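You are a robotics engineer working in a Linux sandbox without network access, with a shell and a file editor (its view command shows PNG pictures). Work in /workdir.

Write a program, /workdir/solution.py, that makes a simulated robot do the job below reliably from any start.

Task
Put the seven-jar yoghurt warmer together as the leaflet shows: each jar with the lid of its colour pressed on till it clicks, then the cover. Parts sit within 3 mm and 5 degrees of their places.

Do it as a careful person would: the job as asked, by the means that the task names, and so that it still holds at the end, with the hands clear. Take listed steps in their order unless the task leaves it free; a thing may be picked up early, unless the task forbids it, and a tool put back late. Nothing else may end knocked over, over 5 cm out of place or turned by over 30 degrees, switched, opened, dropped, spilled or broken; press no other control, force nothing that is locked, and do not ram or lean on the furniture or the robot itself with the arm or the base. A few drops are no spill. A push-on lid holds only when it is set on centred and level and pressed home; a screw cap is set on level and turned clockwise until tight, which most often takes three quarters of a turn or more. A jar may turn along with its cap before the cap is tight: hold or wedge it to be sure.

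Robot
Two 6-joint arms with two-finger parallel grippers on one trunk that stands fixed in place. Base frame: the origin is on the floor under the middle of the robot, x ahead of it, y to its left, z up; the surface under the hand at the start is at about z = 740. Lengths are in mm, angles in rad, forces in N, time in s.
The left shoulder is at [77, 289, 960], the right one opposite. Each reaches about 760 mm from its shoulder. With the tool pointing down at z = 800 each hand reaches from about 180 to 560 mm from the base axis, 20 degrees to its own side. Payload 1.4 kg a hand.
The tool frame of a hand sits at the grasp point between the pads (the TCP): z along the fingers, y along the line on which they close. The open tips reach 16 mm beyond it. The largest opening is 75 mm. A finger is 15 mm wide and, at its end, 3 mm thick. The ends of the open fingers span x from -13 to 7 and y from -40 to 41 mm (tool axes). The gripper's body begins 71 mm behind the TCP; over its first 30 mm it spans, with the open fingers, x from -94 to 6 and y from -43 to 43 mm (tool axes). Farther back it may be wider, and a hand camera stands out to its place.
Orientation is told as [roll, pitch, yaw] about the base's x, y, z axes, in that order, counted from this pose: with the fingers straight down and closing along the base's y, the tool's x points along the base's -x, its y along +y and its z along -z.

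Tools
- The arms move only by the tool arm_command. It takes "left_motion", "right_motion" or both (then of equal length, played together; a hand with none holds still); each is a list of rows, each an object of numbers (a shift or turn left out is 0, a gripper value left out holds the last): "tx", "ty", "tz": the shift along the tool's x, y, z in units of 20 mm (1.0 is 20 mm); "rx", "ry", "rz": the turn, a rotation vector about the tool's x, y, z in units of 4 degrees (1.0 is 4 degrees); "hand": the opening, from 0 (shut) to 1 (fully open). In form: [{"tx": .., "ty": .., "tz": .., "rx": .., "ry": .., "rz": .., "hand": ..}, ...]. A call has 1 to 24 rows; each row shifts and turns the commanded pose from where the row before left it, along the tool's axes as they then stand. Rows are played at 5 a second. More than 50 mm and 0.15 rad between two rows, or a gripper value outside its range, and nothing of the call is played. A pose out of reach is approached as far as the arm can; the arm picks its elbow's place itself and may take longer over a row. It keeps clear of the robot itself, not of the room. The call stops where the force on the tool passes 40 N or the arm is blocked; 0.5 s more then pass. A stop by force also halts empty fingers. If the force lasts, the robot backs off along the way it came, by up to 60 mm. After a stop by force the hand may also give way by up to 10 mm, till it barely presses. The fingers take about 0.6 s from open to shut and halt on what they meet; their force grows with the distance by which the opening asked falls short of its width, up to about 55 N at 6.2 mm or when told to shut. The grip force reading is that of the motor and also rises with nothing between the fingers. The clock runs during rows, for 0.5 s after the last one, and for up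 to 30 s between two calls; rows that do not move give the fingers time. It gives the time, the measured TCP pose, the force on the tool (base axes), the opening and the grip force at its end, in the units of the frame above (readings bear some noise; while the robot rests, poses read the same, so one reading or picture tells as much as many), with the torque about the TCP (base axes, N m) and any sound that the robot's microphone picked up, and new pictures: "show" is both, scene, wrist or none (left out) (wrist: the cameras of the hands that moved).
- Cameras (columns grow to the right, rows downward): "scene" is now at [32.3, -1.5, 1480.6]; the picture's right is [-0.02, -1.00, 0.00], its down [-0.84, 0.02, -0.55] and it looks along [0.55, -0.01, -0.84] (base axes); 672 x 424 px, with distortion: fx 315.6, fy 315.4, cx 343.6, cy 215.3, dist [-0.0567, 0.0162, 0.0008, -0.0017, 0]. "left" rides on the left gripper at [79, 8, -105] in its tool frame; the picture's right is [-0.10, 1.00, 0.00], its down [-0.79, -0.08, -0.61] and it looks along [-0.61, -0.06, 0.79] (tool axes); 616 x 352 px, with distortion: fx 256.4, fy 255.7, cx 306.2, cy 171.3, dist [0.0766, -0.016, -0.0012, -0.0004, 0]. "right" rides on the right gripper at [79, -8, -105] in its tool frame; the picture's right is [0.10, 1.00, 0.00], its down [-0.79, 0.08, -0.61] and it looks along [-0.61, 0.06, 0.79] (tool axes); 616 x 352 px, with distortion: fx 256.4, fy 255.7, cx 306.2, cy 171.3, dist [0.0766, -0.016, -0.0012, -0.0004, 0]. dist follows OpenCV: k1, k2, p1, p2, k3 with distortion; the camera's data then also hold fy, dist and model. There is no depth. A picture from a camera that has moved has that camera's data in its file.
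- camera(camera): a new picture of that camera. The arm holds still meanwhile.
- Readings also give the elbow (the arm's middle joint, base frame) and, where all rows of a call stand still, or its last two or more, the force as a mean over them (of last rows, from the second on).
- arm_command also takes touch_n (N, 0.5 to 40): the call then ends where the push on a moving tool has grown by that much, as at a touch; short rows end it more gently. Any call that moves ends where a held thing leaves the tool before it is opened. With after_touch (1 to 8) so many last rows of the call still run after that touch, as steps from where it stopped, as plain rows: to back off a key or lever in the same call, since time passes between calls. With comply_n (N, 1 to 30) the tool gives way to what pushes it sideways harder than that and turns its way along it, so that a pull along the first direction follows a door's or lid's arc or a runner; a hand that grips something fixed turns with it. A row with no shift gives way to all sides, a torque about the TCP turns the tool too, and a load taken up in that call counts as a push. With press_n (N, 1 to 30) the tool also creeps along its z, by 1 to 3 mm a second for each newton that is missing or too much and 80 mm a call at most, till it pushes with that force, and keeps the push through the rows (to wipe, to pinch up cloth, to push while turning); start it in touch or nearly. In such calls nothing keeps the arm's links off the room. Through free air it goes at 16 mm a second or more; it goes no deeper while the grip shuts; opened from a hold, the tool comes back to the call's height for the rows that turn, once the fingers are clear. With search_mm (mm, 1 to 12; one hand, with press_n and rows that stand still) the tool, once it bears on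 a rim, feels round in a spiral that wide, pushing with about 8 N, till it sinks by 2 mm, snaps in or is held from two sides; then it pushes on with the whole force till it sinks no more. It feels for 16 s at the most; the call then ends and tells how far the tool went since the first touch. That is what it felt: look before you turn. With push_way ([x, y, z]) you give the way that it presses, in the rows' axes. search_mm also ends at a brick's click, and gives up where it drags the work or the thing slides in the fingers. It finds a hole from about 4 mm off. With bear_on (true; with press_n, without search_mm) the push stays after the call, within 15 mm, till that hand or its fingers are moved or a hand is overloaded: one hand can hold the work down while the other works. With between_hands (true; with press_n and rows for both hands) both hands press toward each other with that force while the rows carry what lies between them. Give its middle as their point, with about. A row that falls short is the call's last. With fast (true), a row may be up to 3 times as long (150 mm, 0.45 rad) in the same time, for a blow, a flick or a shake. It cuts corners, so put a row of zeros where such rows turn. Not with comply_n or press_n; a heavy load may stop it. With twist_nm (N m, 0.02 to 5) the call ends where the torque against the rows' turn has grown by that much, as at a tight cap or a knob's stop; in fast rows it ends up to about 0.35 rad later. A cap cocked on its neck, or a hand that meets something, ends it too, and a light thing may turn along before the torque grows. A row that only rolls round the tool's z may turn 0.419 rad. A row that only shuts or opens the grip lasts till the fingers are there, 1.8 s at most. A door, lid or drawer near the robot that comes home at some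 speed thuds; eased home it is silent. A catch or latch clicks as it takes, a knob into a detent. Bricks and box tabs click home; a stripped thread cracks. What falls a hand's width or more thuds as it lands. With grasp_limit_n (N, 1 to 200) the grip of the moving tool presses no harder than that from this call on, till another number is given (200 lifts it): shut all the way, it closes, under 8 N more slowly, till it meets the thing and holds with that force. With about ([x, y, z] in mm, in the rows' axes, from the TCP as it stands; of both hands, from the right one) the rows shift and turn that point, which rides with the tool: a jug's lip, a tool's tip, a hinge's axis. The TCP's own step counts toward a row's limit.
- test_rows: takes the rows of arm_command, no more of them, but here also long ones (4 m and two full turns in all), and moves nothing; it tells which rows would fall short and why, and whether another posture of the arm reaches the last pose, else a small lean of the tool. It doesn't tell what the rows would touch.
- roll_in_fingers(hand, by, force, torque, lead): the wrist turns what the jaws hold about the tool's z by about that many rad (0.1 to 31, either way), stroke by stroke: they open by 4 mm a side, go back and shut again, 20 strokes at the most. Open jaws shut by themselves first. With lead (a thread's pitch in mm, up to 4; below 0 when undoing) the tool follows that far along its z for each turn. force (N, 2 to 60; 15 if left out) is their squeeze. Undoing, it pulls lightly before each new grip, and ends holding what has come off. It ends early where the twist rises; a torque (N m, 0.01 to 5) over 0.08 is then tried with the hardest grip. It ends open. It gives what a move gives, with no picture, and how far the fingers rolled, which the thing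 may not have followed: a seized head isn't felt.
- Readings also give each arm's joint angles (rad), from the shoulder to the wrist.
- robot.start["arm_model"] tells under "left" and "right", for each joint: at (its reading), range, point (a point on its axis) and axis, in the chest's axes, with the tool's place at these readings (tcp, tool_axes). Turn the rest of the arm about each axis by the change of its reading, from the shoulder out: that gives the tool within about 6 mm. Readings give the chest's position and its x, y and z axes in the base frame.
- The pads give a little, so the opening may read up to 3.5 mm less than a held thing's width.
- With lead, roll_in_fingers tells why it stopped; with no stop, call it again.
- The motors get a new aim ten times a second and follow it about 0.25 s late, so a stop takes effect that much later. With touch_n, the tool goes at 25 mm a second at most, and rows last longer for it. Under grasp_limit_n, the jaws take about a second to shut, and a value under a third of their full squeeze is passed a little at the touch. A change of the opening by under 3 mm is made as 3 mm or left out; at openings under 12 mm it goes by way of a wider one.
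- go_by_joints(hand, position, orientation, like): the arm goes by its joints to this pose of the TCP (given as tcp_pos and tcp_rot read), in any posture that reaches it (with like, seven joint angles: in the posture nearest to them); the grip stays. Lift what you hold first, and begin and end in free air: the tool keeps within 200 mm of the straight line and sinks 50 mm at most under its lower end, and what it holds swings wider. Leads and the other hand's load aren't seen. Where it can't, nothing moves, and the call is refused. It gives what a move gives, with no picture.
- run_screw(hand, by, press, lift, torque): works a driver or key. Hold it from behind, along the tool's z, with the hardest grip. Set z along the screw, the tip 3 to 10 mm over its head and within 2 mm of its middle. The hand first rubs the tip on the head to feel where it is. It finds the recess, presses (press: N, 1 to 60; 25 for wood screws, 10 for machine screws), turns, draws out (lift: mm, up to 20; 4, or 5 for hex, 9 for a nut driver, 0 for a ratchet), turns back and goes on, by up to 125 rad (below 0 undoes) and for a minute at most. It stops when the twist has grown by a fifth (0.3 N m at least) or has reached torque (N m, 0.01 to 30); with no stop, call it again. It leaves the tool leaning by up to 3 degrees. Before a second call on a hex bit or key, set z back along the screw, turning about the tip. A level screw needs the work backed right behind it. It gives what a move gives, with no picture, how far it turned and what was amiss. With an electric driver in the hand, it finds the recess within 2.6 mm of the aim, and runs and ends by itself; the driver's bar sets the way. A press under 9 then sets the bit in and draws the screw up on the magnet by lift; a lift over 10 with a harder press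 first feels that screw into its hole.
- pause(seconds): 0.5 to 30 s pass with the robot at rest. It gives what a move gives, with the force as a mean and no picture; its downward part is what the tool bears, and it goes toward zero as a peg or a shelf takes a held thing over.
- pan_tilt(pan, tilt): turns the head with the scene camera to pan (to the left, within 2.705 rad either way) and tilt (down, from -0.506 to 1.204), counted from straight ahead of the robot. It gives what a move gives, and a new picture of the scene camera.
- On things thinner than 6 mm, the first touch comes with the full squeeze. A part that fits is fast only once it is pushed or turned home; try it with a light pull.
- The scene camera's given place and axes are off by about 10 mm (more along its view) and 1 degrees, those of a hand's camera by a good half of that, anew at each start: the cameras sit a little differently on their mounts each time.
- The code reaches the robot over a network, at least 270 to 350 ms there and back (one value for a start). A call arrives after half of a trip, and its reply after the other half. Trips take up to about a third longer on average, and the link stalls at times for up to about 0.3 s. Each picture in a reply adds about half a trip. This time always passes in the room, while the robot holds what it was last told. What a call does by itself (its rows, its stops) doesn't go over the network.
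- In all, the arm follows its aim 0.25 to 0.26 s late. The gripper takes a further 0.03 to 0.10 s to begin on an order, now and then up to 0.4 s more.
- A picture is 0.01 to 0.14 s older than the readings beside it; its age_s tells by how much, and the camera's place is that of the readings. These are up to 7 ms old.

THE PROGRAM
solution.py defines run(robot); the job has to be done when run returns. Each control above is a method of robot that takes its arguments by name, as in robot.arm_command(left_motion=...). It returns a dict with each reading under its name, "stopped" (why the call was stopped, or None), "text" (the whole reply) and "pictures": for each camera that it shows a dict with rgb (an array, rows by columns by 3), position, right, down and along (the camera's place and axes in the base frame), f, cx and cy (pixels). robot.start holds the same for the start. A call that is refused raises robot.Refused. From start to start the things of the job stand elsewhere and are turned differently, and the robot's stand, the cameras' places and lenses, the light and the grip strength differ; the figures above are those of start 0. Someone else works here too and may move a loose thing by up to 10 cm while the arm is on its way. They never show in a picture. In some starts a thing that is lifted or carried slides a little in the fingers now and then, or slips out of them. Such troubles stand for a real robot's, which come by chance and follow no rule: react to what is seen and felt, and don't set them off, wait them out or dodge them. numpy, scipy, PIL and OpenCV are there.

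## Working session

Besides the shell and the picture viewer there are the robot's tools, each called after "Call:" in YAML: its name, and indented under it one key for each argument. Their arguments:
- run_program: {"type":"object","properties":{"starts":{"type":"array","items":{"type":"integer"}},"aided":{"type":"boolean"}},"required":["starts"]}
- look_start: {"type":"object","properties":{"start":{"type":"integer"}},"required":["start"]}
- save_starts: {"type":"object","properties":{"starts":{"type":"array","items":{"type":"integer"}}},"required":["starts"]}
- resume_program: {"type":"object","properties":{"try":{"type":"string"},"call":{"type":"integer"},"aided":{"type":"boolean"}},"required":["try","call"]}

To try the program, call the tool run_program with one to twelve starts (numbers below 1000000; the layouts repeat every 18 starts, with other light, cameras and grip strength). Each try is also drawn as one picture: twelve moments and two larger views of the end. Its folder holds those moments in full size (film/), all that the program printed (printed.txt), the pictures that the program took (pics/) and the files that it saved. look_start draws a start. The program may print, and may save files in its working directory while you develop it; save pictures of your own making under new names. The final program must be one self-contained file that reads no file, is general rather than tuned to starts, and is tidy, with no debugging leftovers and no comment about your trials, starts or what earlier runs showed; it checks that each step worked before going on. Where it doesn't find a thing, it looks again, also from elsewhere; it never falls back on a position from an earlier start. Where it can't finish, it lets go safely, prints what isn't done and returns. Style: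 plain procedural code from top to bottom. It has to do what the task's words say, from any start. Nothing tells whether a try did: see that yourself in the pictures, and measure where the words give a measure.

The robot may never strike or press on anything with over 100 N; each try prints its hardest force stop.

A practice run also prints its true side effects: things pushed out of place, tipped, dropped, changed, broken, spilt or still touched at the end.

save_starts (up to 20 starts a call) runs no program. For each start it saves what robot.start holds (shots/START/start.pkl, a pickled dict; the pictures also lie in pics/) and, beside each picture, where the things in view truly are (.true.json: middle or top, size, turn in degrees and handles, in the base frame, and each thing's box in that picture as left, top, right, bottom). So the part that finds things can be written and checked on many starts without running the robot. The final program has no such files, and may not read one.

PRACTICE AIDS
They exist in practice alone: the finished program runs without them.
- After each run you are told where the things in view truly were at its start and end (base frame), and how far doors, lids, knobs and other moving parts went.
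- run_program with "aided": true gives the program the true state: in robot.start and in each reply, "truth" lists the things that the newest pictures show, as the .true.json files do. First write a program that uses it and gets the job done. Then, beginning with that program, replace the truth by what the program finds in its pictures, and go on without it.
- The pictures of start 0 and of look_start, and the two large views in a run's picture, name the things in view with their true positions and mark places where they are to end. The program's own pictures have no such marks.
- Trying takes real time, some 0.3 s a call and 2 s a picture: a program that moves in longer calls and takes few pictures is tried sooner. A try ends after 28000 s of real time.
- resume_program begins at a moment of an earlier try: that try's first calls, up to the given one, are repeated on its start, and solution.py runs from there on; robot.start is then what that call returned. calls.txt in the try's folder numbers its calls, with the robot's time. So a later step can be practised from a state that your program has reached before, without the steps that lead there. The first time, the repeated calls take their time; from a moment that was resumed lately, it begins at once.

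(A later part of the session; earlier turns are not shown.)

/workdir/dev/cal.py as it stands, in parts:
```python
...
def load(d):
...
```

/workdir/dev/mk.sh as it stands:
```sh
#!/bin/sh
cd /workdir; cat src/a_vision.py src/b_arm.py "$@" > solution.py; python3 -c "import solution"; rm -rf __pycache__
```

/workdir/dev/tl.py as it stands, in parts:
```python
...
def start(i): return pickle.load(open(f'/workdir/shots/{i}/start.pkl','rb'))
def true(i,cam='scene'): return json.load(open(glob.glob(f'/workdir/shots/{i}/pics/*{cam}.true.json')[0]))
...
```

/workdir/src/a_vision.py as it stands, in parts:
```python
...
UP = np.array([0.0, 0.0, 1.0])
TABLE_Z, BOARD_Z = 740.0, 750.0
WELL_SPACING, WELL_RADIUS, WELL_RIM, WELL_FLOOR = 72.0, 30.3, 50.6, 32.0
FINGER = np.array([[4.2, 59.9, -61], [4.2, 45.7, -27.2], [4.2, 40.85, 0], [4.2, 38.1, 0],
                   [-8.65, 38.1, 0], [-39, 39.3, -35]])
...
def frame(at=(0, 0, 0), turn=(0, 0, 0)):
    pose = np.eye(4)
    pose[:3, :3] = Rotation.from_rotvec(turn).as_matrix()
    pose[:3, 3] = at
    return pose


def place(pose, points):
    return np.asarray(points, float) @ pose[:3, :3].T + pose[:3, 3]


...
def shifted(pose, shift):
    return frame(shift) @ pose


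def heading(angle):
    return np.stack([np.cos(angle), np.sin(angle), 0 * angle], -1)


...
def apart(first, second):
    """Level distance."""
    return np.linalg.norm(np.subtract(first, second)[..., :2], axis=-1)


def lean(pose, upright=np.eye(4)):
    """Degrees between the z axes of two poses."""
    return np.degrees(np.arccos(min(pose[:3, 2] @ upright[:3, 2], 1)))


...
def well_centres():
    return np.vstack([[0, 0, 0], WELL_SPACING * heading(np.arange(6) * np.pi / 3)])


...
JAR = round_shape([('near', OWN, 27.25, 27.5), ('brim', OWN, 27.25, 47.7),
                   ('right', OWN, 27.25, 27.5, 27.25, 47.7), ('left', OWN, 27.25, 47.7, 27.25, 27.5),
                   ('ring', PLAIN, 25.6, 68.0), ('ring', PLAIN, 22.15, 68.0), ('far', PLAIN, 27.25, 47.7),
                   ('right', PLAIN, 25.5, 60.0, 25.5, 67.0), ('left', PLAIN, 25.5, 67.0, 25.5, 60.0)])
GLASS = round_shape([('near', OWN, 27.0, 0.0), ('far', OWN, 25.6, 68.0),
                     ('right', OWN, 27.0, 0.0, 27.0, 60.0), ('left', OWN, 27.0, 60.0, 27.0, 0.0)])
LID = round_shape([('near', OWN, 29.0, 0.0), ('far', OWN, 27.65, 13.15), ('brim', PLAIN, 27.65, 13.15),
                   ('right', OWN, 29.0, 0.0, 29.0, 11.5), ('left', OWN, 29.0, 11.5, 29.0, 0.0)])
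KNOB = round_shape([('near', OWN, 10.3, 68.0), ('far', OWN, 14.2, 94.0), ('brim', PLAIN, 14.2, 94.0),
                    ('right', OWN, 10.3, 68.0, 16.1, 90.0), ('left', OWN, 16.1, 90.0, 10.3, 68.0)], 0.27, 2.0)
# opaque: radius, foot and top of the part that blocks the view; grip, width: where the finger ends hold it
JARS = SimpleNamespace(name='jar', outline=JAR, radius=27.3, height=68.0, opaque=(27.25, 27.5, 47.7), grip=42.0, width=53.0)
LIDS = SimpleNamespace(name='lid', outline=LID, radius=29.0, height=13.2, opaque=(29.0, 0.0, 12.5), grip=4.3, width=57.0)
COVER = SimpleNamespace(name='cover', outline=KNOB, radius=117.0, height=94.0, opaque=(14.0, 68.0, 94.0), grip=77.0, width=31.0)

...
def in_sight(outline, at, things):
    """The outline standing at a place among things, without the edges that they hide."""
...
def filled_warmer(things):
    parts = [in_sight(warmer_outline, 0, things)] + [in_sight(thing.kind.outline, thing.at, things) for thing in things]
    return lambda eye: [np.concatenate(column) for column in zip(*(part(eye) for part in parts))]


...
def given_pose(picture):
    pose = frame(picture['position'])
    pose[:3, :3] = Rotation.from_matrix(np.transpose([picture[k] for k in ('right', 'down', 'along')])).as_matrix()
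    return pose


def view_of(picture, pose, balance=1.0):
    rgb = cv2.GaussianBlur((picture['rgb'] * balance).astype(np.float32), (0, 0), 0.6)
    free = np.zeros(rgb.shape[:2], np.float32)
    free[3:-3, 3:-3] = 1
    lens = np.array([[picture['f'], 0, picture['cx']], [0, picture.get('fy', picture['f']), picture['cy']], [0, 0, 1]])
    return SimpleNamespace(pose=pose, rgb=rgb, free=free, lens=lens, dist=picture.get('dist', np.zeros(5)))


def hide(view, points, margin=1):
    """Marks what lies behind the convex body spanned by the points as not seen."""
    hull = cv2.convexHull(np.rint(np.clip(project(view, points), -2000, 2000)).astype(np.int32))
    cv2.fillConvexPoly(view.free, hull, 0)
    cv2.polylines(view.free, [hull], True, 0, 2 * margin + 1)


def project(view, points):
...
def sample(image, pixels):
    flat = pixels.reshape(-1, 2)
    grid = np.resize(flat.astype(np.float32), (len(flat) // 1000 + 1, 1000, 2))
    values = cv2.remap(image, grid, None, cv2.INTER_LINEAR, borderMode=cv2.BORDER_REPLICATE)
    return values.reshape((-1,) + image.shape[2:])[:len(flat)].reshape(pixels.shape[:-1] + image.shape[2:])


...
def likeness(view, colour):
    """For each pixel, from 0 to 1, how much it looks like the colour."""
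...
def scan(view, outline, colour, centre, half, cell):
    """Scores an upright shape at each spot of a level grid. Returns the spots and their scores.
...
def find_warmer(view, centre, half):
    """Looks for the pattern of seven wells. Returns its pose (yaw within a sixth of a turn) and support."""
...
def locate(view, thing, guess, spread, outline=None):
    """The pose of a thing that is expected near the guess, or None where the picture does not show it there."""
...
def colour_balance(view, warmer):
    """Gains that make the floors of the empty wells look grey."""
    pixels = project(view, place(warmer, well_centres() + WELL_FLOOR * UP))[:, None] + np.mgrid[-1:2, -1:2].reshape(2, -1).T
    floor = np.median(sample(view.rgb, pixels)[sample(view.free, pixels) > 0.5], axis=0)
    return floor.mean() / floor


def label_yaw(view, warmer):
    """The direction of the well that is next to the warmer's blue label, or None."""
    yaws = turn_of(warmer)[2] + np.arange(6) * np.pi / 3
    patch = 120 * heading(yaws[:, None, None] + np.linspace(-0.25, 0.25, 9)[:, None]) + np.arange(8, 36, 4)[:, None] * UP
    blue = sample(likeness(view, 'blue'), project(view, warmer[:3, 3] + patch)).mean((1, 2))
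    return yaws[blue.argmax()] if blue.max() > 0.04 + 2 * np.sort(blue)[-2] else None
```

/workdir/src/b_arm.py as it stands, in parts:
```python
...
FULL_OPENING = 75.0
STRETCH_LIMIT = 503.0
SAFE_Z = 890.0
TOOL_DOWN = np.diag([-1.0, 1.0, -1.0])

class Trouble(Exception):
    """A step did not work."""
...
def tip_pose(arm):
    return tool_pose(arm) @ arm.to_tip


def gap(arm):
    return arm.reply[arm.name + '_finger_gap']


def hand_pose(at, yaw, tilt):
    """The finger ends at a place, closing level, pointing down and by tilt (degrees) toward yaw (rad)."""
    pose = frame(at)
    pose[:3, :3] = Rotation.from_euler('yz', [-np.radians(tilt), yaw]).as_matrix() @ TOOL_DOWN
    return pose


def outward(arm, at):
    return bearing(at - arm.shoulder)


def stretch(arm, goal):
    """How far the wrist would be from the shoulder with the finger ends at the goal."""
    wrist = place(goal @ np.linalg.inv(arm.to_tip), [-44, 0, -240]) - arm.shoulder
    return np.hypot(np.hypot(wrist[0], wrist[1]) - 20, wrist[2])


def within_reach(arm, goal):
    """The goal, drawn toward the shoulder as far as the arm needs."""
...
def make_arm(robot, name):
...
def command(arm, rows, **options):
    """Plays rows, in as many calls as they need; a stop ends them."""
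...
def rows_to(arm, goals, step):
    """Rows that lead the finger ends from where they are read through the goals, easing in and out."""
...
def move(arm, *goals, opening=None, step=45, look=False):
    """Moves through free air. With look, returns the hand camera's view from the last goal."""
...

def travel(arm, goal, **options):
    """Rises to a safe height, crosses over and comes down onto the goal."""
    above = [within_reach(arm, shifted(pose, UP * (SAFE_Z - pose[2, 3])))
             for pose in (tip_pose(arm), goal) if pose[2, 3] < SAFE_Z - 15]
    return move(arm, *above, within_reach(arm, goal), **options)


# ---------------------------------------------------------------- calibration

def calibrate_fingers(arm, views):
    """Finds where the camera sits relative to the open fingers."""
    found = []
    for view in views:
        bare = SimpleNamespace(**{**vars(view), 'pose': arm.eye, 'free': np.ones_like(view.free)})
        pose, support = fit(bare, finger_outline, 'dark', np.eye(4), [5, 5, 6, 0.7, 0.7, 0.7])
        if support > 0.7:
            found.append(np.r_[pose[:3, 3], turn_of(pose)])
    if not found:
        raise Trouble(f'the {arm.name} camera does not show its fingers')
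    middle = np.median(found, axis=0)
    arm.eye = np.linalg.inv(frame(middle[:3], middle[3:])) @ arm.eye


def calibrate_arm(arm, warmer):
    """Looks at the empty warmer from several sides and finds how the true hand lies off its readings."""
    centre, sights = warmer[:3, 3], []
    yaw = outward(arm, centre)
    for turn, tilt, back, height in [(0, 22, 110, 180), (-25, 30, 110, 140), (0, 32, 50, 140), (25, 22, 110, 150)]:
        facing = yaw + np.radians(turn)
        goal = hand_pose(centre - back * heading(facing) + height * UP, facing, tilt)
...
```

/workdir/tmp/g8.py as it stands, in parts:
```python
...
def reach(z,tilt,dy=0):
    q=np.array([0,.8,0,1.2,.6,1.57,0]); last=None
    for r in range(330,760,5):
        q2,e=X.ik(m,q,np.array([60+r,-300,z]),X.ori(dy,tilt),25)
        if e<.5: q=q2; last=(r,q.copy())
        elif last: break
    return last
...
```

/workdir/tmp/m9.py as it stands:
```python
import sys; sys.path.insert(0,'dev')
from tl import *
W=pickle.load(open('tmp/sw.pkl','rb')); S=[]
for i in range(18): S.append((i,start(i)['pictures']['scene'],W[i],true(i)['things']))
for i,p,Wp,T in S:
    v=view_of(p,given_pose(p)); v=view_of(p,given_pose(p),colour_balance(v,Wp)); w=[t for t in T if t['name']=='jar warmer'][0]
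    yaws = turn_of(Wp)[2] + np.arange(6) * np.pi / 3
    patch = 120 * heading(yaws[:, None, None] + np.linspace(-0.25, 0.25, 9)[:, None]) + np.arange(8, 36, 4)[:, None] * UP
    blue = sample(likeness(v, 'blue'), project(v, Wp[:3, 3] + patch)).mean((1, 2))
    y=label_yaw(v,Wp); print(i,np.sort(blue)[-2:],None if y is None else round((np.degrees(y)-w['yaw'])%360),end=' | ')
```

View /workdir/tmp/a.png

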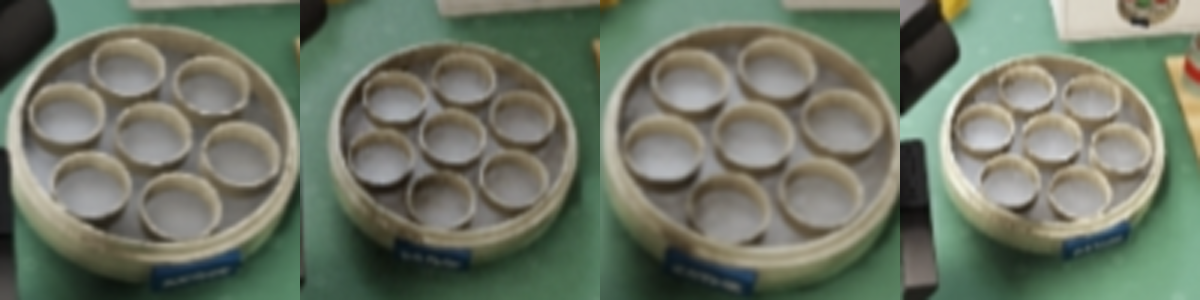

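```bash
cd /workdir && cat > tmp/m10.py <<'E'
import sys; sys.path.insert(0,'dev')
from tl import *
W=pickle.load(open('tmp/sw.pkl','rb')); ims=[]
for i in (0,1,2,3,14,16):
    p=start(i)['pictures']['scene']; v=view_of(p,given_pose(p)); v=view_of(p,given_pose(p),colour_balance(v,W[i])); y=label_yaw(v,W[i])
    patch = 120 * heading(y + np.linspace(-0.25, 0.25, 9)[:, None]) + np.arange(0, 60, 4)[:, None] * UP[None]if 0 else 120*heading(y+np.linspace(-.25,.25,9))[:,None]+np.arange(0,60,4)[None,:,None]*UP
    u=project(v,W[i][:3,3]+patch); print(i,sample(likeness(v,'blue'),u).mean(0),sample(v.rgb,u).mean(0)[7].round())
E
python3 tmp/m10.py
```

```text
0 [0.   0.07 0.2  0.27 0.44 0.74 0.95 1.   1.   0.85 0.38 0.04 0.   0.   0.  ] [40. 66. 87.]
1 [0.   0.   0.   0.01 0.07 0.18 0.22 0.35 0.69 0.97 1.   1.   0.95 0.6  0.1 ] [43. 58. 62.]
2 [0.   0.   0.   0.   0.01 0.08 0.13 0.2  0.39 0.67 0.88 0.9  0.81 0.44 0.02] [38. 48. 49.]
3 [0.   0.   0.   0.08 0.17 0.21 0.22 0.37 0.75 0.96 0.93 0.82 0.42 0.03 0.  ] [43. 53. 57.]
14 [0.   0.   0.   0.   0.   0.13 0.28 0.57 0.84 0.99 1.   0.99 0.81 0.4  0.1 ] [50. 71. 77.]
16 [0.   0.   0.   0.04 0.12 0.25 0.42 0.69 0.94 0.99 1.   0.97 0.83 0.31 0.04] [35. 53. 61.]
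```

```bash
cd /workdir && sed -i 's/np.arange(8, 36, 4)\[:, None\] \* UP/np.arange(22, 52, 4)[:, None] * UP/' src/a_vision.py && python3 tmp/m9.py; python3 - <<'E'
s=open('src/b_arm.py').read()
s=s.replace("SAFE_Z = 890.0\n","CLEAR_Z = 875.0\n")
s=s.replace('''def travel(arm, goal, **options):
    """Rises to a safe height, crosses over and comes down onto the goal."""
    above = [within_reach(arm, shifted(pose, UP * (SAFE_Z - pose[2, 3])))
             for pose in (tip_pose(arm), goal) if pose[2, 3] < SAFE_Z - 15]
    return move(arm, *above, within_reach(arm, goal), **options)
''','''def travel(arm, goal, **options):
    """Rises clear of all that stands on the table, crosses over and comes down onto the goal."""
    height = CLEAR_Z + (arm.held.kind.grip if arm.held else 0)
    above = [within_reach(arm, shifted(pose, UP * (height - pose[2, 3])))
             for pose in (tip_pose(arm), goal) if pose[2, 3] < height - 10]
    return move(arm, *above, within_reach(arm, goal), **options)


def settle(arm, goal, tolerance):
    """Corrects what the soft joints have left over."""
    for _ in range(4):
        if np.linalg.norm(tip_pose(arm)[:3, 3] - goal[:3, 3]) > tolerance:
            move(arm, goal)


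def lower(arm, goal):
    """Comes down gently onto the goal. Returns how far above it the hand is held up."""
    for _ in range(4):
        before = tip_pose(arm)[2, 3]
        stop = command(arm, rows_to(arm, [goal], 6), touch_n=9)
        after = tip_pose(arm)[2, 3]
        if not stop or after < goal[2, 3] + 1.5 or after > before - 1.5:
            break
    return after - goal[2, 3]


def grip(arm, opening):
    command(arm, [{'hand': opening / FULL_OPENING}])
''')
open('src/b_arm.py','w').write(s)
E
cat > src/c_job.py <<'E'


# ---------------------------------------------------------------- finding things

TABLE_MIDDLE, TABLE_HALF = np.array([455.0, -30.0, BOARD_Z]), (225, 615)
WARMER = SimpleNamespace(radius=120.0, height=105.0)
# kind, colour, the outline and tint that give it away from afar, least score; the plainest to see come first
SIGNS = [(COVER, 'blue', KNOB, 'blue', 0.5), (LIDS, 'red', LID, 'red', 0.35), (LIDS, 'green', LID, 'green', 0.3),
         (LIDS, 'white', LID, 'bright', 0.3), (JARS, 'red', JAR, 'red', 0.12), (JARS, 'green', JAR, 'green', 0.07),
         (JARS, 'white', GLASS, 'white', 0.14)]


def head_view(site):
    """Clears the view and takes a picture from the head."""
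    for arm in site.arms:
        if apart(tip_pose(arm)[:3, 3], arm.rest[:3, 3]) > 30:
            travel(arm, arm.rest)
    picture = site.robot.camera(camera='scene')['pictures']['scene']
    return view_of(picture, shifted(given_pose(picture), site.head_shift), site.balance)


def standing_warmer(site):
    return SimpleNamespace(kind=WARMER, at=site.warmer[:3, 3])


def survey(site, view, centre=TABLE_MIDDLE, half=TABLE_HALF):
    """The parts that the view shows outside the warmer, at most as many of each as are still to be put in."""
    things = [standing_warmer(site)]
    for kind, colour, outline, tint, least in SIGNS:
        count = sum(step.kind is kind and step.colour == colour for step in site.steps)
        if not count:
            continue
        spots, scores = scan(view, outline, tint, centre, half, 5)
        peaks = (scores == maximum_filter(scores, 9)) & (scores > least)
        found = [(score * 0.5 ** sum(apart(at, miss) < 25 for miss in site.misses), at)
                 for score, at in zip(scores[peaks], spots[peaks]) if is_vacant(at, kind, things)]
        if len(found) > count:
            found = [(score * fit(view, kind.outline, colour, frame(at), [4, 4, 1, 0, 0, 0])[1], at) for score, at in found]
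        limit = len(things) + count
        for _, at in sorted(found, key=lambda candidate: -candidate[0]):
            if len(things) < limit and is_vacant(at, kind, things):
                things.append(SimpleNamespace(kind=kind, colour=colour, at=at))
    return things[1:]


def is_vacant(at, kind, things):
    return all(apart(at, thing.at) > kind.radius + thing.kind.radius - 14 for thing in things)


def free_spot(site, view):
    """The middle of the widest stretch of bare table that both arms reach."""
    cell = 4
    spots = np.stack(np.meshgrid(np.arange(150, 640, cell), np.arange(-400, 400, cell), [TABLE_Z], indexing='ij'), -1)[:, :, 0]
    rgb = sample(view.rgb, project(view, spots)) + 5
    tint = rgb / rgb.sum(-1, keepdims=True)
    reached = np.all([apart(spots, arm.shoulder) < 490 for arm in site.arms], 0)
    bare = np.linalg.norm(tint - np.median(tint[reached], axis=0), axis=-1) < 0.055
    room = cell * distance_transform_edt(np.pad(median_filter(bare, 3), 1))[1:-1, 1:-1]
    room = np.minimum(room, apart(spots, site.warmer[:3, 3]) - WARMER.radius - 15)
    return spots[reached][room[reached].argmax()]


# ---------------------------------------------------------------- planning the hand's pose

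BODY = np.array([[5, 45, -87], [-95, 45, -87], [95, 30, -108], [95, 0, -108]])
STAND_X, STAND_Z = 165.0, 895.0


def clearance(pose, opening, things):
    """The least gap between the hand and the things, the table or the robot's stand."""
    half = np.vstack([FINGER - [0, (FULL_OPENING - opening) / 2, 0], BODY])
    points = place(pose, np.vstack([half, half * [1, -1, 1]]))
    gaps = [np.maximum(points[:, 0] - STAND_X, points[:, 2] - STAND_Z), place(pose, BODY)[:, 2] - BOARD_Z]
    for thing in things:
        top = 68 if thing.kind is COVER else thing.kind.height
        gaps.append(np.maximum(apart(points, thing.at) - thing.kind.radius, points[:, 2] - thing.at[2] - top) - 0.08 * thing.kind.radius)
    return np.concatenate(gaps).min()


def best_yaw(arm, kind, at, tilt, things):
    """The merit (below 0 if there is no good one) and yaw of the best pose for holding a thing that stands there."""
    options = []
    for turn in range(-45, 46, 5):
        yaw = outward(arm, at) + np.radians(turn)
        pose = hand_pose(at + kind.grip * UP, yaw, tilt)
        if stretch(arm, shifted(pose, 45 * UP)) < STRETCH_LIMIT - 5:
            options.append((min(clearance(pose, kind.width + 13, things), 9) + 2 - abs(turn) / 25, yaw))
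    return max(options, default=(-99, 0.0))


def best_tilt(arm, thing, others, target, target_others):
    """The tilt of the hand that serves both for taking a thing and for putting it at the target, or None."""
    merit, tilt = max((min(best_yaw(arm, thing.kind, thing.at, tilt, others)[0],
                           best_yaw(arm, thing.kind, target, tilt, target_others)[0]) - (tilt - 20) / 8, tilt)
                      for tilt in range(20, 45, 2))
    return tilt if merit > -4 else None


def carrying(arm, target, yaw):
    """The pose of the finger ends that brings the held thing to the target pose."""
    pose = hand_pose((0, 0, 0), yaw, arm.tilt)
    pose = frame(turn=np.cross((pose @ arm.hold)[:3, 2], target[:3, 2])) @ pose
    return shifted(pose, target[:3, 3] - (pose @ arm.hold)[:3, 3])


# ---------------------------------------------------------------- taking and setting down

def pick(site, arm, thing, others, tilt):
    """Homes in on a thing with the hand's camera, grips it and lifts it."""
    kind = thing.kind
    yaw = best_yaw(arm, kind, thing.at, tilt, others)[1]
    lookout = hand_pose(thing.at + (max(kind.height, 90) + 28) * UP - 50 * heading(yaw), yaw, tilt)
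    view = travel(arm, lookout, opening=kind.width + 16, look=True)
    pose = locate(view, thing, frame(thing.at), [11, 11, 6, 0, 0, 0])
    if pose is None:
        site.misses.append(thing.at)
        raise Trouble(f'the {thing.colour} {kind.name} is not where it was seen')
    above = hand_pose(pose[:3, 3] + (kind.height + 12) * UP, yaw, tilt)
    view = move(arm, within_reach(arm, shifted(above, UP * (lookout - above)[2, 3] * 0.7)), above, look=True)
    for tolerance in (7, 4):
        closer = locate(view, thing, pose, [3, 3, 3, 1, 1, 0])
        if closer is None or np.linalg.norm((closer - pose)[:3, 3]) > tolerance:
            raise Trouble(f'the {thing.colour} {kind.name} has moved')
        pose = closer
        grasp = hand_pose(pose[:3, 3] + kind.grip * UP, yaw, tilt)
        if tolerance > 4:
            if lower(arm, grasp) > 5:
                raise Trouble(f'something is in the way of the fingers at the {thing.colour} {kind.name}')
            view = move(arm, look=True)
    settle(arm, grasp, 1.6)
    arm.held, arm.tilt, arm.hold = thing, tilt, np.linalg.inv(tip_pose(arm)) @ pose
    grip(arm, 0)
    check_grip(arm)


def check_grip(arm):
    thing = arm.held
    if abs(gap(arm) - thing.kind.width) > 4:
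        arm.held = None
        raise Trouble(f'the {thing.colour} {thing.kind.name} is not in the fingers')


def see_held(arm, view):
    """Measures how the held thing sits in the fingers, and masks it out of the view."""
    check_grip(arm)
    thing, tip = arm.held, tip_pose(arm)
    pose = locate(view, thing, tip @ arm.hold, [3, 3, 3, 2, 2, 0])
    if pose is None:
        raise Trouble(f'the {thing.colour} {thing.kind.name} has shifted in the fingers')
    arm.hold = np.linalg.inv(tip) @ pose
    radius, foot, top = (thing.kind.radius, 0, 50) if thing.kind is JARS else thing.kind.opaque
    ring = radius * heading(np.linspace(0, 2 * np.pi, 40))
    hide(view, place(pose, np.vstack([ring + foot * UP, ring + top * UP])), 2)


def let_go(arm):
    """Opens a little and rises off the thing."""
    kind, arm.held = arm.held.kind, None
    grip(arm, kind.width + 9)
    move(arm, within_reach(arm, shifted(tip_pose(arm), (kind.height - kind.grip + 20) * UP)), step=20)


def set_down(arm, at, others):
    """Stands the held thing on the table."""
    yaw = best_yaw(arm, arm.held.kind, at, arm.tilt, others)[1]
    see_held(arm, travel(arm, carrying(arm, frame(at + 30 * UP), yaw), look=True))
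    lower(arm, carrying(arm, frame(at - 14 * UP), yaw))
    let_go(arm)


# ---------------------------------------------------------------- assembling

def see_warmer(site, view, spread):
    """Updates the warmer's pose from a view of the right hand."""
    pose, support = fit(view, filled_warmer(site.contents), None, site.warmer, [spread] * 3 + [0.8] * 3)
    if support < 0.3:
        raise Trouble('the warmer is not where it was seen')
    site.warmer = pose


def see_seated(site, view, thing, spread):
    """The pose in the warmer's axes of a thing that is expected at its place there, or None."""
    others = [other for other in site.contents if other is not thing]
    outline = in_sight(thing.kind.outline, 0, [SimpleNamespace(kind=o.kind, at=o.at - thing.at) for o in others + [thing]])
    pose = locate(view, thing, site.warmer @ frame(thing.at), spread, outline)
    return None if pose is None else np.linalg.inv(site.warmer) @ pose


def contents_in_base(site, but_near):
    things = [SimpleNamespace(kind=thing.kind, at=place(site.warmer, thing.at)) for thing in site.contents]
    return [thing for thing in things if apart(thing.at, but_near) > 20]


def align(site, step, yaw, rise, tolerance):
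    """Holds the thing over its place, and corrects by sight until it is centred. Returns the place's pose."""
    arm = site.right
    jar = step.jar if step.kind is LIDS else None
    for _ in range(5):
        view = move(arm, carrying(arm, site.warmer @ frame(step.at + rise * UP), yaw), step=20, look=True)
        see_held(arm, view)
        see_warmer(site, view, 2)
        if jar:
            seen = see_seated(site, view, jar, [1.5, 1.5, 0.7, 0, 0, 0])
            if seen is None:
                raise Trouble(f'the {jar.colour} jar is not seen in its well')
            jar.at = seen[:3, 3]
            step.at = jar.at + LID_SEAT * UP
        target = site.warmer @ frame(step.at)
        if apart((np.linalg.inv(target) @ tip_pose(arm) @ arm.hold)[:3, 3], 0) < tolerance:
            break
    return target


def press_lid(arm, target, yaw):
    """Slides the held lid onto its jar and bears down until it snaps."""
    for rise in (8, 4, 0, -3, -3, -4, -4, -4, -4):
        command(arm, rows_to(arm, [carrying(arm, target @ frame(rise * UP), yaw)], 6))
        if 'heard: snap' in arm.reply['text']:
            return True
    return False


def put_in(site, step):
    arm = site.right
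    target = site.warmer @ frame(step.at)
    yaw = best_yaw(arm, step.kind, target[:3, 3], arm.tilt, contents_in_base(site, target[:3, 3]))[1]
    over = carrying(arm, frame(target[:3, 3] * [1, 1, 0] + CLEAR_Z * UP - 35 * heading(yaw)), yaw)
    view = travel(arm, over, look=True)
    see_held(arm, view)
    see_warmer(site, view, 5)
    move(arm, within_reach(arm, carrying(arm, site.warmer @ frame(step.at * [1, 1, 0] + 122 * UP), yaw)))
    if step.kind is JARS:
        target = align(site, step, yaw, 27, 1.3)
        if lower(arm, carrying(arm, target @ frame(-2 * UP), yaw)) > 8:
            raise Trouble(f'the {step.colour} jar does not go into its well')
    elif step.kind is LIDS:
        target = align(site, step, yaw, 13, 0.9)
        step.snapped = press_lid(arm, target, yaw)
    else:
        target = align(site, step, yaw, 16, 1.0)
        lower(arm, carrying(arm, target @ frame(-3 * UP), yaw))
    let_go(arm)


def inspect(site, step):
    """Looks whether the step's thing sits at its place."""
    arm = site.right
    at = place(site.warmer, step.at)
    yaw = outward(arm, at)
    view = travel(arm, hand_pose(at * [1, 1, 0] + (CLEAR_Z + step.kind.grip / 2) * UP - 30 * heading(yaw), yaw, 22),
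                  opening=FULL_OPENING, look=True)
    see_warmer(site, view, 3)
    pose = see_seated(site, view, step, [2, 2, 3, 2, 2, 0])
    if pose is None or apart(pose[:3, 3], step.at) > 4 or abs(pose[2, 3] - step.at[2]) > 3 or lean(pose) > 4:
        raise Trouble(f'the {step.colour} {step.kind.name} does not sit right')
    step.at = pose[:3, 3]


def fetch(site, step):
    """Gets the step's thing into the right hand, by way of the table's middle where it is out of reach."""
    right, target = site.right, place(site.warmer, step.at)
    for _ in range(2):
        view = head_view(site)
        things = survey(site, view)
        matches = [thing for thing in things if thing.kind is step.kind and thing.colour == step.colour]
        if not matches:
            raise Trouble(f'no {step.colour} {step.kind.name} is seen')
        thing = min(matches, key=lambda match: apart(match.at, right.shoulder))
        others = [other for other in things if other is not thing] + [standing_warmer(site)]
        tilt = best_tilt(right, thing, others, target, contents_in_base(site, target))
        if tilt:
            return pick(site, right, thing, others, tilt)
        arm = min(site.arms, key=lambda arm: apart(thing.at, arm.shoulder))
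        spot = free_spot(site, view)
        tilt = best_tilt(arm, thing, others, spot, others)
        if not tilt:
            break
        pick(site, arm, thing, others, tilt)
        set_down(arm, spot, others)
    raise Trouble(f'the {step.colour} {step.kind.name} is out of reach')


LID_SEAT, COVER_SEAT = 59.0, 50.0


def leaflet_steps():
    """White in the middle, then red and green by turns with green at the label; jars, lids, cover."""
    wells = [('white', 0), ('red', 2), ('red', 4), ('red', 6), ('green', 1), ('green', 3), ('green', 5)]
    jars = [SimpleNamespace(kind=JARS, colour=colour, at=well_centres()[k] + WELL_FLOOR * UP) for colour, k in wells]
    lids = [SimpleNamespace(kind=LIDS, colour=jar.colour, at=jar.at + LID_SEAT * UP, jar=jar) for jar in jars]
    return jars + lids + [SimpleNamespace(kind=COVER, colour='blue', at=COVER_SEAT * UP)]


def set_up(site):
    """Finds the warmer, and uses it to bring the cameras and both arms into agreement."""
    view = head_view(site)
    seen, support = find_warmer(view, np.array([480.0, 0.0, TABLE_Z]), (170, 330))
    site.balance = colour_balance(view, seen)
    view.rgb *= site.balance
    yaw = label_yaw(view, seen)
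    if support < 0.45 or yaw is None:
        raise Trouble('the warmer is not seen')
    warmer = frame([seen[0, 3], seen[1, 3], TABLE_Z], yaw * UP)
    for arm in site.arms:
        site.warmer = calibrate_arm(arm, warmer)
        travel(arm, arm.rest)
    site.head_shift = (site.warmer - seen)[:3, 3]


def recover(site):
    for arm in site.arms:
        if arm.held:
            move(arm, within_reach(arm, shifted(tip_pose(arm), 40 * UP)))
            set_down(arm, free_spot(site, head_view(site)), [standing_warmer(site)])


def run(robot):
    left, right = make_arm(robot, 'left'), make_arm(robot, 'right')
    site = SimpleNamespace(robot=robot, arms=(left, right), right=right, steps=leaflet_steps(), contents=[], misses=[],
                           head_shift=np.zeros(3), balance=1.0)
    set_up(site)
    failures = 0
    while site.steps and failures < 4:
        step = site.steps[0]
        try:
            fetch(site, step)
            put_in(site, step)
            inspect(site, step)
            site.contents.append(site.steps.pop(0))
            failures = 0
        except Trouble as trouble:
            print(trouble)
            failures += 1
            if 'sit right' in str(trouble):
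                site.contents.append(site.steps.pop(0))
            recover(site)
    travel(right, right.rest)
E
sed -i 's/^from scipy.ndimage import .*/from scipy.ndimage import distance_transform_edt, gaussian_filter1d, maximum_filter, median_filter/' src/a_vision.py
cat > dev/wrap.py <<'E'


# ---- development recorder
import pickle as _pickle, time as _time, traceback as _tb, zlib as _zlib, sys as _sys
_LOG, _FITS, _EV = [], [], []
def _strip(r):
    r = dict(r); r['pictures'] = {k: {**{a: b for a, b in p.items() if a != 'rgb'}, 'crc': _zlib.crc32(np.ascontiguousarray(p['rgb']))} for k, p in (r.get('pictures') or {}).items()}
    return r
def _by(): return [f.name for f in _tb.extract_stack() if f.name[0] not in '_<' and f.name not in ('run', 'call', 'main')][-5:]
class _Rec:
    def __init__(s, robot): s._r = robot; s.start = robot.start; s.Refused = robot.Refused; _LOG.append(('start', {}, _strip(robot.start)))
    def __getattr__(s, name):
        def call(**kw):
            r = getattr(s._r, name)(**kw); _LOG.append((name, kw, dict(_strip(r), by=_by()))); return r
        return call
_view_of, _fit, _run = view_of, fit, run
def view_of(picture, *a, **k):
    v = _view_of(picture, *a, **k); v.crc = _zlib.crc32(np.ascontiguousarray(picture['rgb'])); v.balance = a[1] if len(a) > 1 else 1.0; return v
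def fit(view, outline, colour, guess, spread, *a, **k):
    pose, support = _fit(view, outline, colour, guess, spread, *a, **k)
    name = [n for n, o in globals().items() if o is outline]
    _FITS.append(dict(call=len(_LOG) - 1, crc=view.crc, cam=view.pose.copy(), balance=view.balance, free=_zlib.compress(np.packbits(view.free > .5).tobytes()), shape=name[0] if name else '?',
                      colour=colour, guess=guess.copy(), spread=list(spread), pose=pose.copy(), support=support, by=_by()[:-1],
                      points=[np.asarray(x, 'f4' if i < 2 else 'i1') for i, x in enumerate(outline(place(np.linalg.inv(pose), view.pose[:3, 3])))]))
    return pose, support
def _plain(o, depth=0):
    if isinstance(o, SimpleNamespace):
        if hasattr(o, 'rgb'): return 'view'
        if hasattr(o, 'radius'): return getattr(o, 'name', 'warmer')
        return {k: _plain(v, depth + 1) for k, v in vars(o).items() if k not in ('robot', 'reply', 'model') and depth < 3}
    if isinstance(o, (list, tuple)): return [_plain(v, depth) for v in o]
    if callable(o): return 'f'
    return o.copy() if isinstance(o, np.ndarray) else o
def _trace(name):
    f = globals()[name]
    def _g(*a, **k):
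        e = dict(name=name, first=len(_LOG) - 1, args=_plain(a)); _EV.append(e)
        try:
            r = f(*a, **k); e['result'] = _plain(r); return r
        except Trouble as t:
            e['trouble'] = str(t); raise
        finally:
            e['last'] = len(_LOG) - 1; e['after'] = _plain(a)
    globals()[name] = _g
for _n in 'set_up survey free_spot pick set_down put_in align press_lid press_home inspect lower recover fetch let_go'.split():
    if _n in globals(): _trace(_n)
def run(robot):
    t = _time.process_time()
    try:
        _run(_Rec(robot))
    finally:
        _pickle.dump((_LOG, _FITS), open('rec.pkl', 'wb')); _pickle.dump(_EV, open('ev.pkl', 'wb')); print('cpu %.0f calls %d' % (_time.process_time() - t, len(_LOG)))
E
dev/mk.sh src/c_job.py dev/wrap.py
cat > tmp/n1.py <<'E'
import sys; sys.path[:0]=['/workdir','dev']
from tl import *
import solution as S
from solution import *
for d in sorted(glob.glob('runs/013_*')):
    o=pickle.load(open(d+'/log.pkl','rb')); p=o['scene']['pictures']['scene']; T=o['scene']['truth']; st=start(int(d.split('start')[1])); rb=SimpleNamespace(start=st)
    v=view_of(p,given_pose(p)); seen=find_warmer(v,np.array([480.,0,740]),(170,330))[0]; b=colour_balance(v,seen); w=[t for t in T if t['name']=='jar warmer'][0]
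    v=view_of(p,shifted(given_pose(p),np.r_[w['centre'][:2],740]-seen[:3,3]),b)
    L,R=make_arm(rb,'left'),make_arm(rb,'right'); site=SimpleNamespace(arms=(L,R),right=R,steps=leaflet_steps(),contents=[],misses=[],warmer=frame(np.r_[w['centre'][:2],740],np.radians(w['yaw']-90)*UP))
    t0=time.time(); th=survey(site,v); spot=free_spot(site,v); print(d,len(th),'spot',spot,apart(spot,site.warmer[:3,3]).round(),round(time.time()-t0,1)); t0=time.time()
    for step in list(site.steps):
        target=place(site.warmer,step.at); thing=min([t for t in th if t.kind is step.kind and t.colour==step.colour],key=lambda m:apart(m.at,R.shoulder)); th=[t for t in th if t is not thing]; others=th+[standing_warmer(site)]
        tilt=best_tilt(R,thing,others,target,contents_in_base(site,target)); arm=R
        dg=lambda arm,at,oth:'%.0f@%d'%((lambda m,y:(m,round(np.degrees(y-outward(arm,at)))))(*best_yaw(arm,thing.kind,at,tilt,oth)))
        if not tilt:
            tilt=best_tilt(L,thing,others,spot,others); print(' L',tilt,dg(L,thing.at,others),dg(L,spot,others),end=''); thing.at=spot; tilt=best_tilt(R,thing,others,target,contents_in_base(site,target))
        print(' R',tilt,dg(R,thing.at,others),dg(R,target,contents_in_base(site,target)),end=';'); site.contents.append(step)
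    print(round(time.time()-t0,1))
E
python3 tmp/n1.py
```

```text
0 [0.   0.66] 269 | 1 [0.   0.22] 270 | 2 [0.   0.11] 269 | 3 [0.   0.26] 270 | 4 [0.   0.32] 270 | 5 [0.   0.41] 268 | 6 [0.   0.37] 268 | 7 [0.   0.57] 270 | 8 [0.   0.63] 270 | 9 [0.   0.67] 270 | 10 [0.   0.62] 270 | 11 [0.   0.55] 270 | 12 [0.   0.53] 271 | 13 [0.   0.74] 270 | 14 [0.   0.26] 271 | 15 [0.   0.57] 269 | 16 [0.   0.35] 270 | 17 [0.   0.65] 269 | runs/013_start1 15 spot [334.  48. 740.] 285.0 5.1
 R 20 11@-5 11@0; R 20 11@0 11@0; R 28 11@0 11@0; R 24 11@0 11@-10; R 20 11@10 11@-5; R 20 11@0 9@-15; R 26 11@0 10@5; R 20 11@-5 10@-10; R 20 11@0 10@0; R 30 11@0 11@-5; L 32 10@-15 11@0 R 20 11@0 10@-20; R 20 11@0 9@-10; R 36 11@0 10@0;AttributeError: 'NoneType' object has no attribute 'radians'

The above exception was the direct cause of the following exception:

Traceback (most recent call last):
  File "/workdir/tmp/n1.py", line 16, in <module>
    tilt=best_tilt(L,thing,others,spot,others); print(' L',tilt,dg(L,thing.at,others),dg(L,spot,others),end=''); thing.at=spot; tilt=best_tilt(R,thing,others,target,contents_in_base(site,target))
                                                                ~~^^^^^^^^^^^^^^^^^^^
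  File "/workdir/tmp/n1.py", line 14, in <lambda>
    dg=lambda arm,at,oth:'%.0f@%d'%((lambda m,y:(m,round(np.degrees(y-outward(arm,at)))))(*best_yaw(arm,thing.kind,at,tilt,oth)))
                                                                                           ~~~~~~~~^^^^^^^^^^^^^^^^^^^^^^^^^^^^
  File "/workdir/solution.py", line 669, in best_yaw
    pose = hand_pose(at + kind.grip * UP, yaw, tilt)
  File "/workdir/solution.py", line 418, in hand_pose
    pose[:3, :3] = Rotation.from_euler('yz', [-np.radians(tilt), yaw]).as_matrix() @ TOOL_DOWN
                                               ~~~~~~~~~~^^^^^^
TypeError: loop of ufunc does not support argument 0 of type NoneType which has no callable radians method
```

```bash
cd /workdir && cat > tmp/n2.py <<'E'
import sys; sys.path[:0]=['/workdir','dev']
from tl import *
from solution import *
for i in range(18):
    st=start(i); rb=SimpleNamespace(start=st); L=make_arm(rb,'left'); T=true(i)['things']
    c=[t for t in T if 'cover' in t['name']]; g=[t for t in T if 'green snap' in t['name'] and t['centre'][1]>0]
    if not(c and g): print(i,'-'); continue
    cov=SimpleNamespace(kind=COVER,at=np.r_[c[0]['centre'][:2],750]); at=np.r_[g[0]['centre'][:2],750]
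    print(i,at[:2],round(apart(at,L.shoulder)),round(apart(at,cov.at)),[(t,)+(lambda m,y:(round(m),round(np.degrees(y-outward(L,at)))))(*best_yaw(L,LIDS,at,t,[cov])) for t in(26,30,34,38,42)])
E
python3 tmp/n2.py
```

```text
0 [627. 467.] 591 181 [(26, -99, -16), (30, -10, -20), (34, -11, -35), (38, -5, -45), (42, -5, -45)]
1 [635. 414.] 586 182 [(26, -99, -11), (30, -10, -25), (34, -11, -40), (38, -9, -45), (42, -9, -45)]
2 [590. 471.] 557 182 [(26, -3, -45), (30, -3, -45), (34, -3, -45), (38, -3, -45), (42, -2, -45)]
3 [599. 477.] 567 181 [(26, -8, -15), (30, -2, -45), (34, -1, -45), (38, 0, -45), (42, 0, -45)]
4 [635. 432.] 590 181 [(26, -99, -13), (30, -10, -20), (34, -11, -35), (38, -5, -45), (42, -5, -45)]
5 [618. 478.] 586 182 [(26, -99, -18), (30, -10, -30), (34, -7, -40), (38, -3, -45), (42, -3, -45)]
6 [610. 468.] 575 182 [(26, -7, -15), (30, -4, -40), (34, -1, -45), (38, 0, -45), (42, 1, -45)]
7 [594. 476.] 562 181 [(26, -7, -40), (30, -5, -45), (34, -5, -45), (38, -5, -45), (42, -4, -45)]
8 [592. 456.] 554 182 [(26, 3, -45), (30, 4, -45), (34, 5, -45), (38, 7, -45), (42, 8, -45)]
9 [615. 429.] 570 181 [(26, -8, -30), (30, 0, -45), (34, 1, -45), (38, 2, -45), (42, 2, -45)]
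10 [598. 436.] 555 182 [(26, 6, -45), (30, 7, -45), (34, 8, -45), (38, 9, -45), (42, 9, -45)]
11 [598. 469.] 564 182 [(26, -6, -35), (30, 0, -45), (34, 0, -45), (38, 1, -45), (42, 2, -45)]
12 [590. 464.] 555 181 [(26, -4, -45), (30, -4, -45), (34, -3, -45), (38, -3, -45), (42, -3, -45)]
13 [627. 462.] 590 182 [(26, -99, -16), (30, -9, -20), (34, -10, -35), (38, -6, -45), (42, -5, -45)]
14 [614. 438.] 571 182 [(26, -8, -25), (30, -8, -40), (34, -6, -45), (38, -6, -45), (42, -6, -45)]
15 [618. 465.] 582 182 [(26, -99, -16), (30, -9, -30), (34, -5, -40), (38, -1, -45), (42, 0, -45)]
16 [614. 462.] 577 181 [(26, -8, -15), (30, -7, -35), (34, 0, -45), (38, 0, -45), (42, 1, -45)]
17 [623. 435.] 579 181 [(26, -13, -10), (30, -7, -35), (34, -1, -45), (38, 0, -45), (42, 1, -45)]
```

```bash
cd /workdir && python3 - <<'E'
s=open('src/c_job.py').read()
s=s.replace('''        top = 68 if thing.kind is COVER else thing.kind.height
        gaps.append(np.maximum(apart(points, thing.at) - thing.kind.radius, points[:, 2] - thing.at[2] - top) - 0.08 * thing.kind.radius)
''','''        level, height = apart(points, thing.at), points[:, 2] - thing.at[2]
        gaps.append(np.max([level - thing.kind.radius, height - thing.kind.shoulder], 0))
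''')
s=s.replace("[95, 30, -108], [95, 0, -108]","[95, 25, -108], [95, 0, -108]").replace("range(-45, 46, 5)","range(-60, 61, 5)")
s=s.replace("min(clearance(pose, kind.width + 13, things), 9) + 2 - abs(turn) / 25","min(clearance(pose, kind.width + 13, things), 12) - abs(turn) / 20")
s=s.replace("WARMER = SimpleNamespace(radius=120.0, height=105.0)","WARMER = SimpleNamespace(radius=120.0, shoulder=105.0)").replace("merit > -4","merit > -7")
open('src/c_job.py','w').write(s)
s=open('src/a_vision.py').read()
s=s.replace("height=68.0,","height=68.0, shoulder=68.0,").replace("height=13.2,","height=13.2, shoulder=13.2,").replace("height=94.0,","height=94.0, shoulder=66.0,")
open('src/a_vision.py','w').write(s)
E
dev/mk.sh src/c_job.py dev/wrap.py; python3 tmp/n2.py | cut -c1-120; python3 tmp/n1.py
```

```text
0 [627. 467.] 591 181 [(26, -99, -16), (30, -3, -20), (34, -4, -35), (38, 2, -45), (42, 6, -50)]
1 [635. 414.] 586 182 [(26, -99, -11), (30, -2, -25), (34, -4, -40), (38, -2, -45), (42, 1, -50)]
2 [590. 471.] 557 182 [(26, 3, -45), (30, 7, -50), (34, 9, -55), (38, 9, -55), (42, 9, -55)]
3 [599. 477.] 567 181 [(26, -1, -15), (30, 5, -45), (34, 10, -50), (38, 10, -50), (42, 10, -50)]
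4 [635. 432.] 590 181 [(26, -99, -13), (30, -3, -20), (34, -4, -35), (38, 2, -45), (42, 6, -50)]
5 [618. 478.] 586 182 [(26, -99, -18), (30, -2, -15), (34, 0, -40), (38, 4, -45), (42, 9, -50)]
6 [610. 468.] 575 182 [(26, 0, -15), (30, 3, -40), (34, 6, -45), (38, 10, -50), (42, 10, -50)]
7 [594. 476.] 562 181 [(26, 0, -40), (30, 5, -50), (34, 9, -55), (38, 9, -55), (42, 9, -55)]
8 [592. 456.] 554 182 [(26, 10, -45), (30, 10, -45), (34, 10, -45), (38, 10, -45), (42, 10, -45)]
9 [615. 429.] 570 181 [(26, 0, -10), (30, 7, -45), (34, 10, -50), (38, 10, -50), (42, 10, -50)]
10 [598. 436.] 555 182 [(26, 10, -45), (30, 10, -45), (34, 10, -40), (38, 10, -40), (42, 10, -40)]
11 [598. 469.] 564 182 [(26, 1, -35), (30, 7, -45), (34, 10, -50), (38, 10, -50), (42, 10, -50)]
12 [590. 464.] 555 181 [(26, 3, -45), (30, 9, -55), (34, 9, -55), (38, 9, -55), (42, 9, -55)]
13 [627. 462.] 590 182 [(26, -99, -16), (30, -2, -20), (34, -3, -35), (38, 1, -45), (42, 6, -50)]
14 [614. 438.] 571 182 [(26, 0, -20), (30, -1, -40), (34, 4, -50), (38, 8, -55), (42, 9, -55)]
15 [618. 465.] 582 182 [(26, -99, -16), (30, -2, -30), (34, 2, -40), (38, 10, -50), (42, 10, -50)]
16 [614. 462.] 577 181 [(26, -1, -15), (30, 0, -35), (34, 6, -45), (38, 10, -50), (42, 10, -50)]
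17 [623. 435.] 579 181 [(26, -1, -10), (30, 0, -35), (34, 6, -45), (38, 10, -50), (42, 10, -50)]
runs/013_start1 15 spot [334.  48. 740.] 285.0 4.5
 R 20 12@-5 12@0; R 20 12@0 12@0; R 28 12@0 12@0; R 24 12@0 11@-15; R 20 12@0 12@-10; R 20 12@0 9@-15; R 26 12@0 10@5; R 20 12@-10 11@-10; R 20 12@0 10@0; R 30 12@0 11@-10; L 20 11@-15 12@0 R 20 12@0 10@-20; R 20 12@0 9@-10; R 36 12@0 11@0; L 44 -1@-55 6@0 R 24 12@0 9@-15; L 20 12@0 12@0 R 20 12@0 12@0;1.8
runs/013_start12 15 spot [306.  72. 740.] 267.0 5.1
 R 20 10@-30 12@0; R 20 12@0 12@0; R 20 12@0 12@0; R 24 12@0 10@35; R 20 12@0 10@-45; R 20 12@0 10@10; R 26 12@0 9@-20; R 20 12@-10 10@20; R 20 12@0 10@25; R 30 12@0 10@-35; L 20 12@0 12@0 R 20 12@0 10@15; R 20 12@0 9@15; R 36 12@0 9@30; L 26 9@-55 12@0 R 20 12@0 9@20; L 20 12@0 12@0 R 20 12@0 12@0;1.8
runs/013_start13 15 spot [302.  96. 740.] 264.0 4.4
 R 20 11@-10 12@0; R 20 12@0 12@0; R 22 12@0 12@0; R 24 12@0 10@30; R 20 12@0 10@-50; R 20 12@0 10@5; R 28 12@0 9@-25; R 20 11@-15 10@15; R 20 12@0 10@15; R 26 12@0 10@20; L 20 12@0 12@0 R 20 12@0 10@10; R 20 12@0 9@5; R 32 12@0 9@25; L 40 8@-50 12@0 R 28 12@0 10@15; L 20 12@0 12@0 R 20 12@0 12@0;1.8
runs/013_start16 15 spot [322.  60. 740.] 268.0 4.6
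 R 20 12@-5 12@0; R 20 12@0 12@5; R 24 12@0 12@0; R 22 12@0 12@-10; R 20 12@0 12@0; R 20 12@0 10@-10; R 24 12@0 10@10; R 20 12@-10 10@0; R 20 12@0 10@10; R 28 12@0 12@0; L 20 12@0 12@0 R 20 12@0 10@-15; R 20 12@0 9@-5; R 36 12@0 10@5; L 34 10@-45 12@0 R 20 12@0 9@-10; L 20 12@0 12@0 R 20 12@0 12@0;1.7
runs/013_start2 15 spot [326.  64. 740.] 274.0 3.9
 R 20 12@-5 12@0; R 20 12@0 12@0; R 22 12@0 12@0; R 22 12@-5 10@35; R 20 12@-5 10@-40; R 20 12@0 10@10; R 26 12@0 9@-20; R 20 12@-10 9@20; R 20 12@0 10@25; R 26 12@-10 10@-30; L 20 12@0 12@0 R 20 12@0 10@15; R 20 12@0 9@15; R 32 12@0 8@-25; L 34 10@-50 12@0 R 26 12@0 10@20; L 20 12@0 12@0 R 20 12@0 12@0;1.7
runs/013_start5 15 spot [342.  80. 740.] 292.0 4.5
 R 20 12@-5 12@0; R 20 12@0 12@0; R 26 12@0 12@0; R 22 12@0 11@-20; R 20 12@0 11@-10; R 20 12@0 9@-20; R 24 12@0 10@0; R 20 12@-10 10@-10; R 20 12@0 11@0; R 28 12@0 12@-10; L 20 12@0 12@0 R 20 12@0 9@-25; R 20 12@0 8@-15; R 32 12@0 10@-5; L 44 4@-45 6@0 R 24 12@0 9@-20; L 20 12@0 12@0 R 20 12@0 12@0;1.7
```

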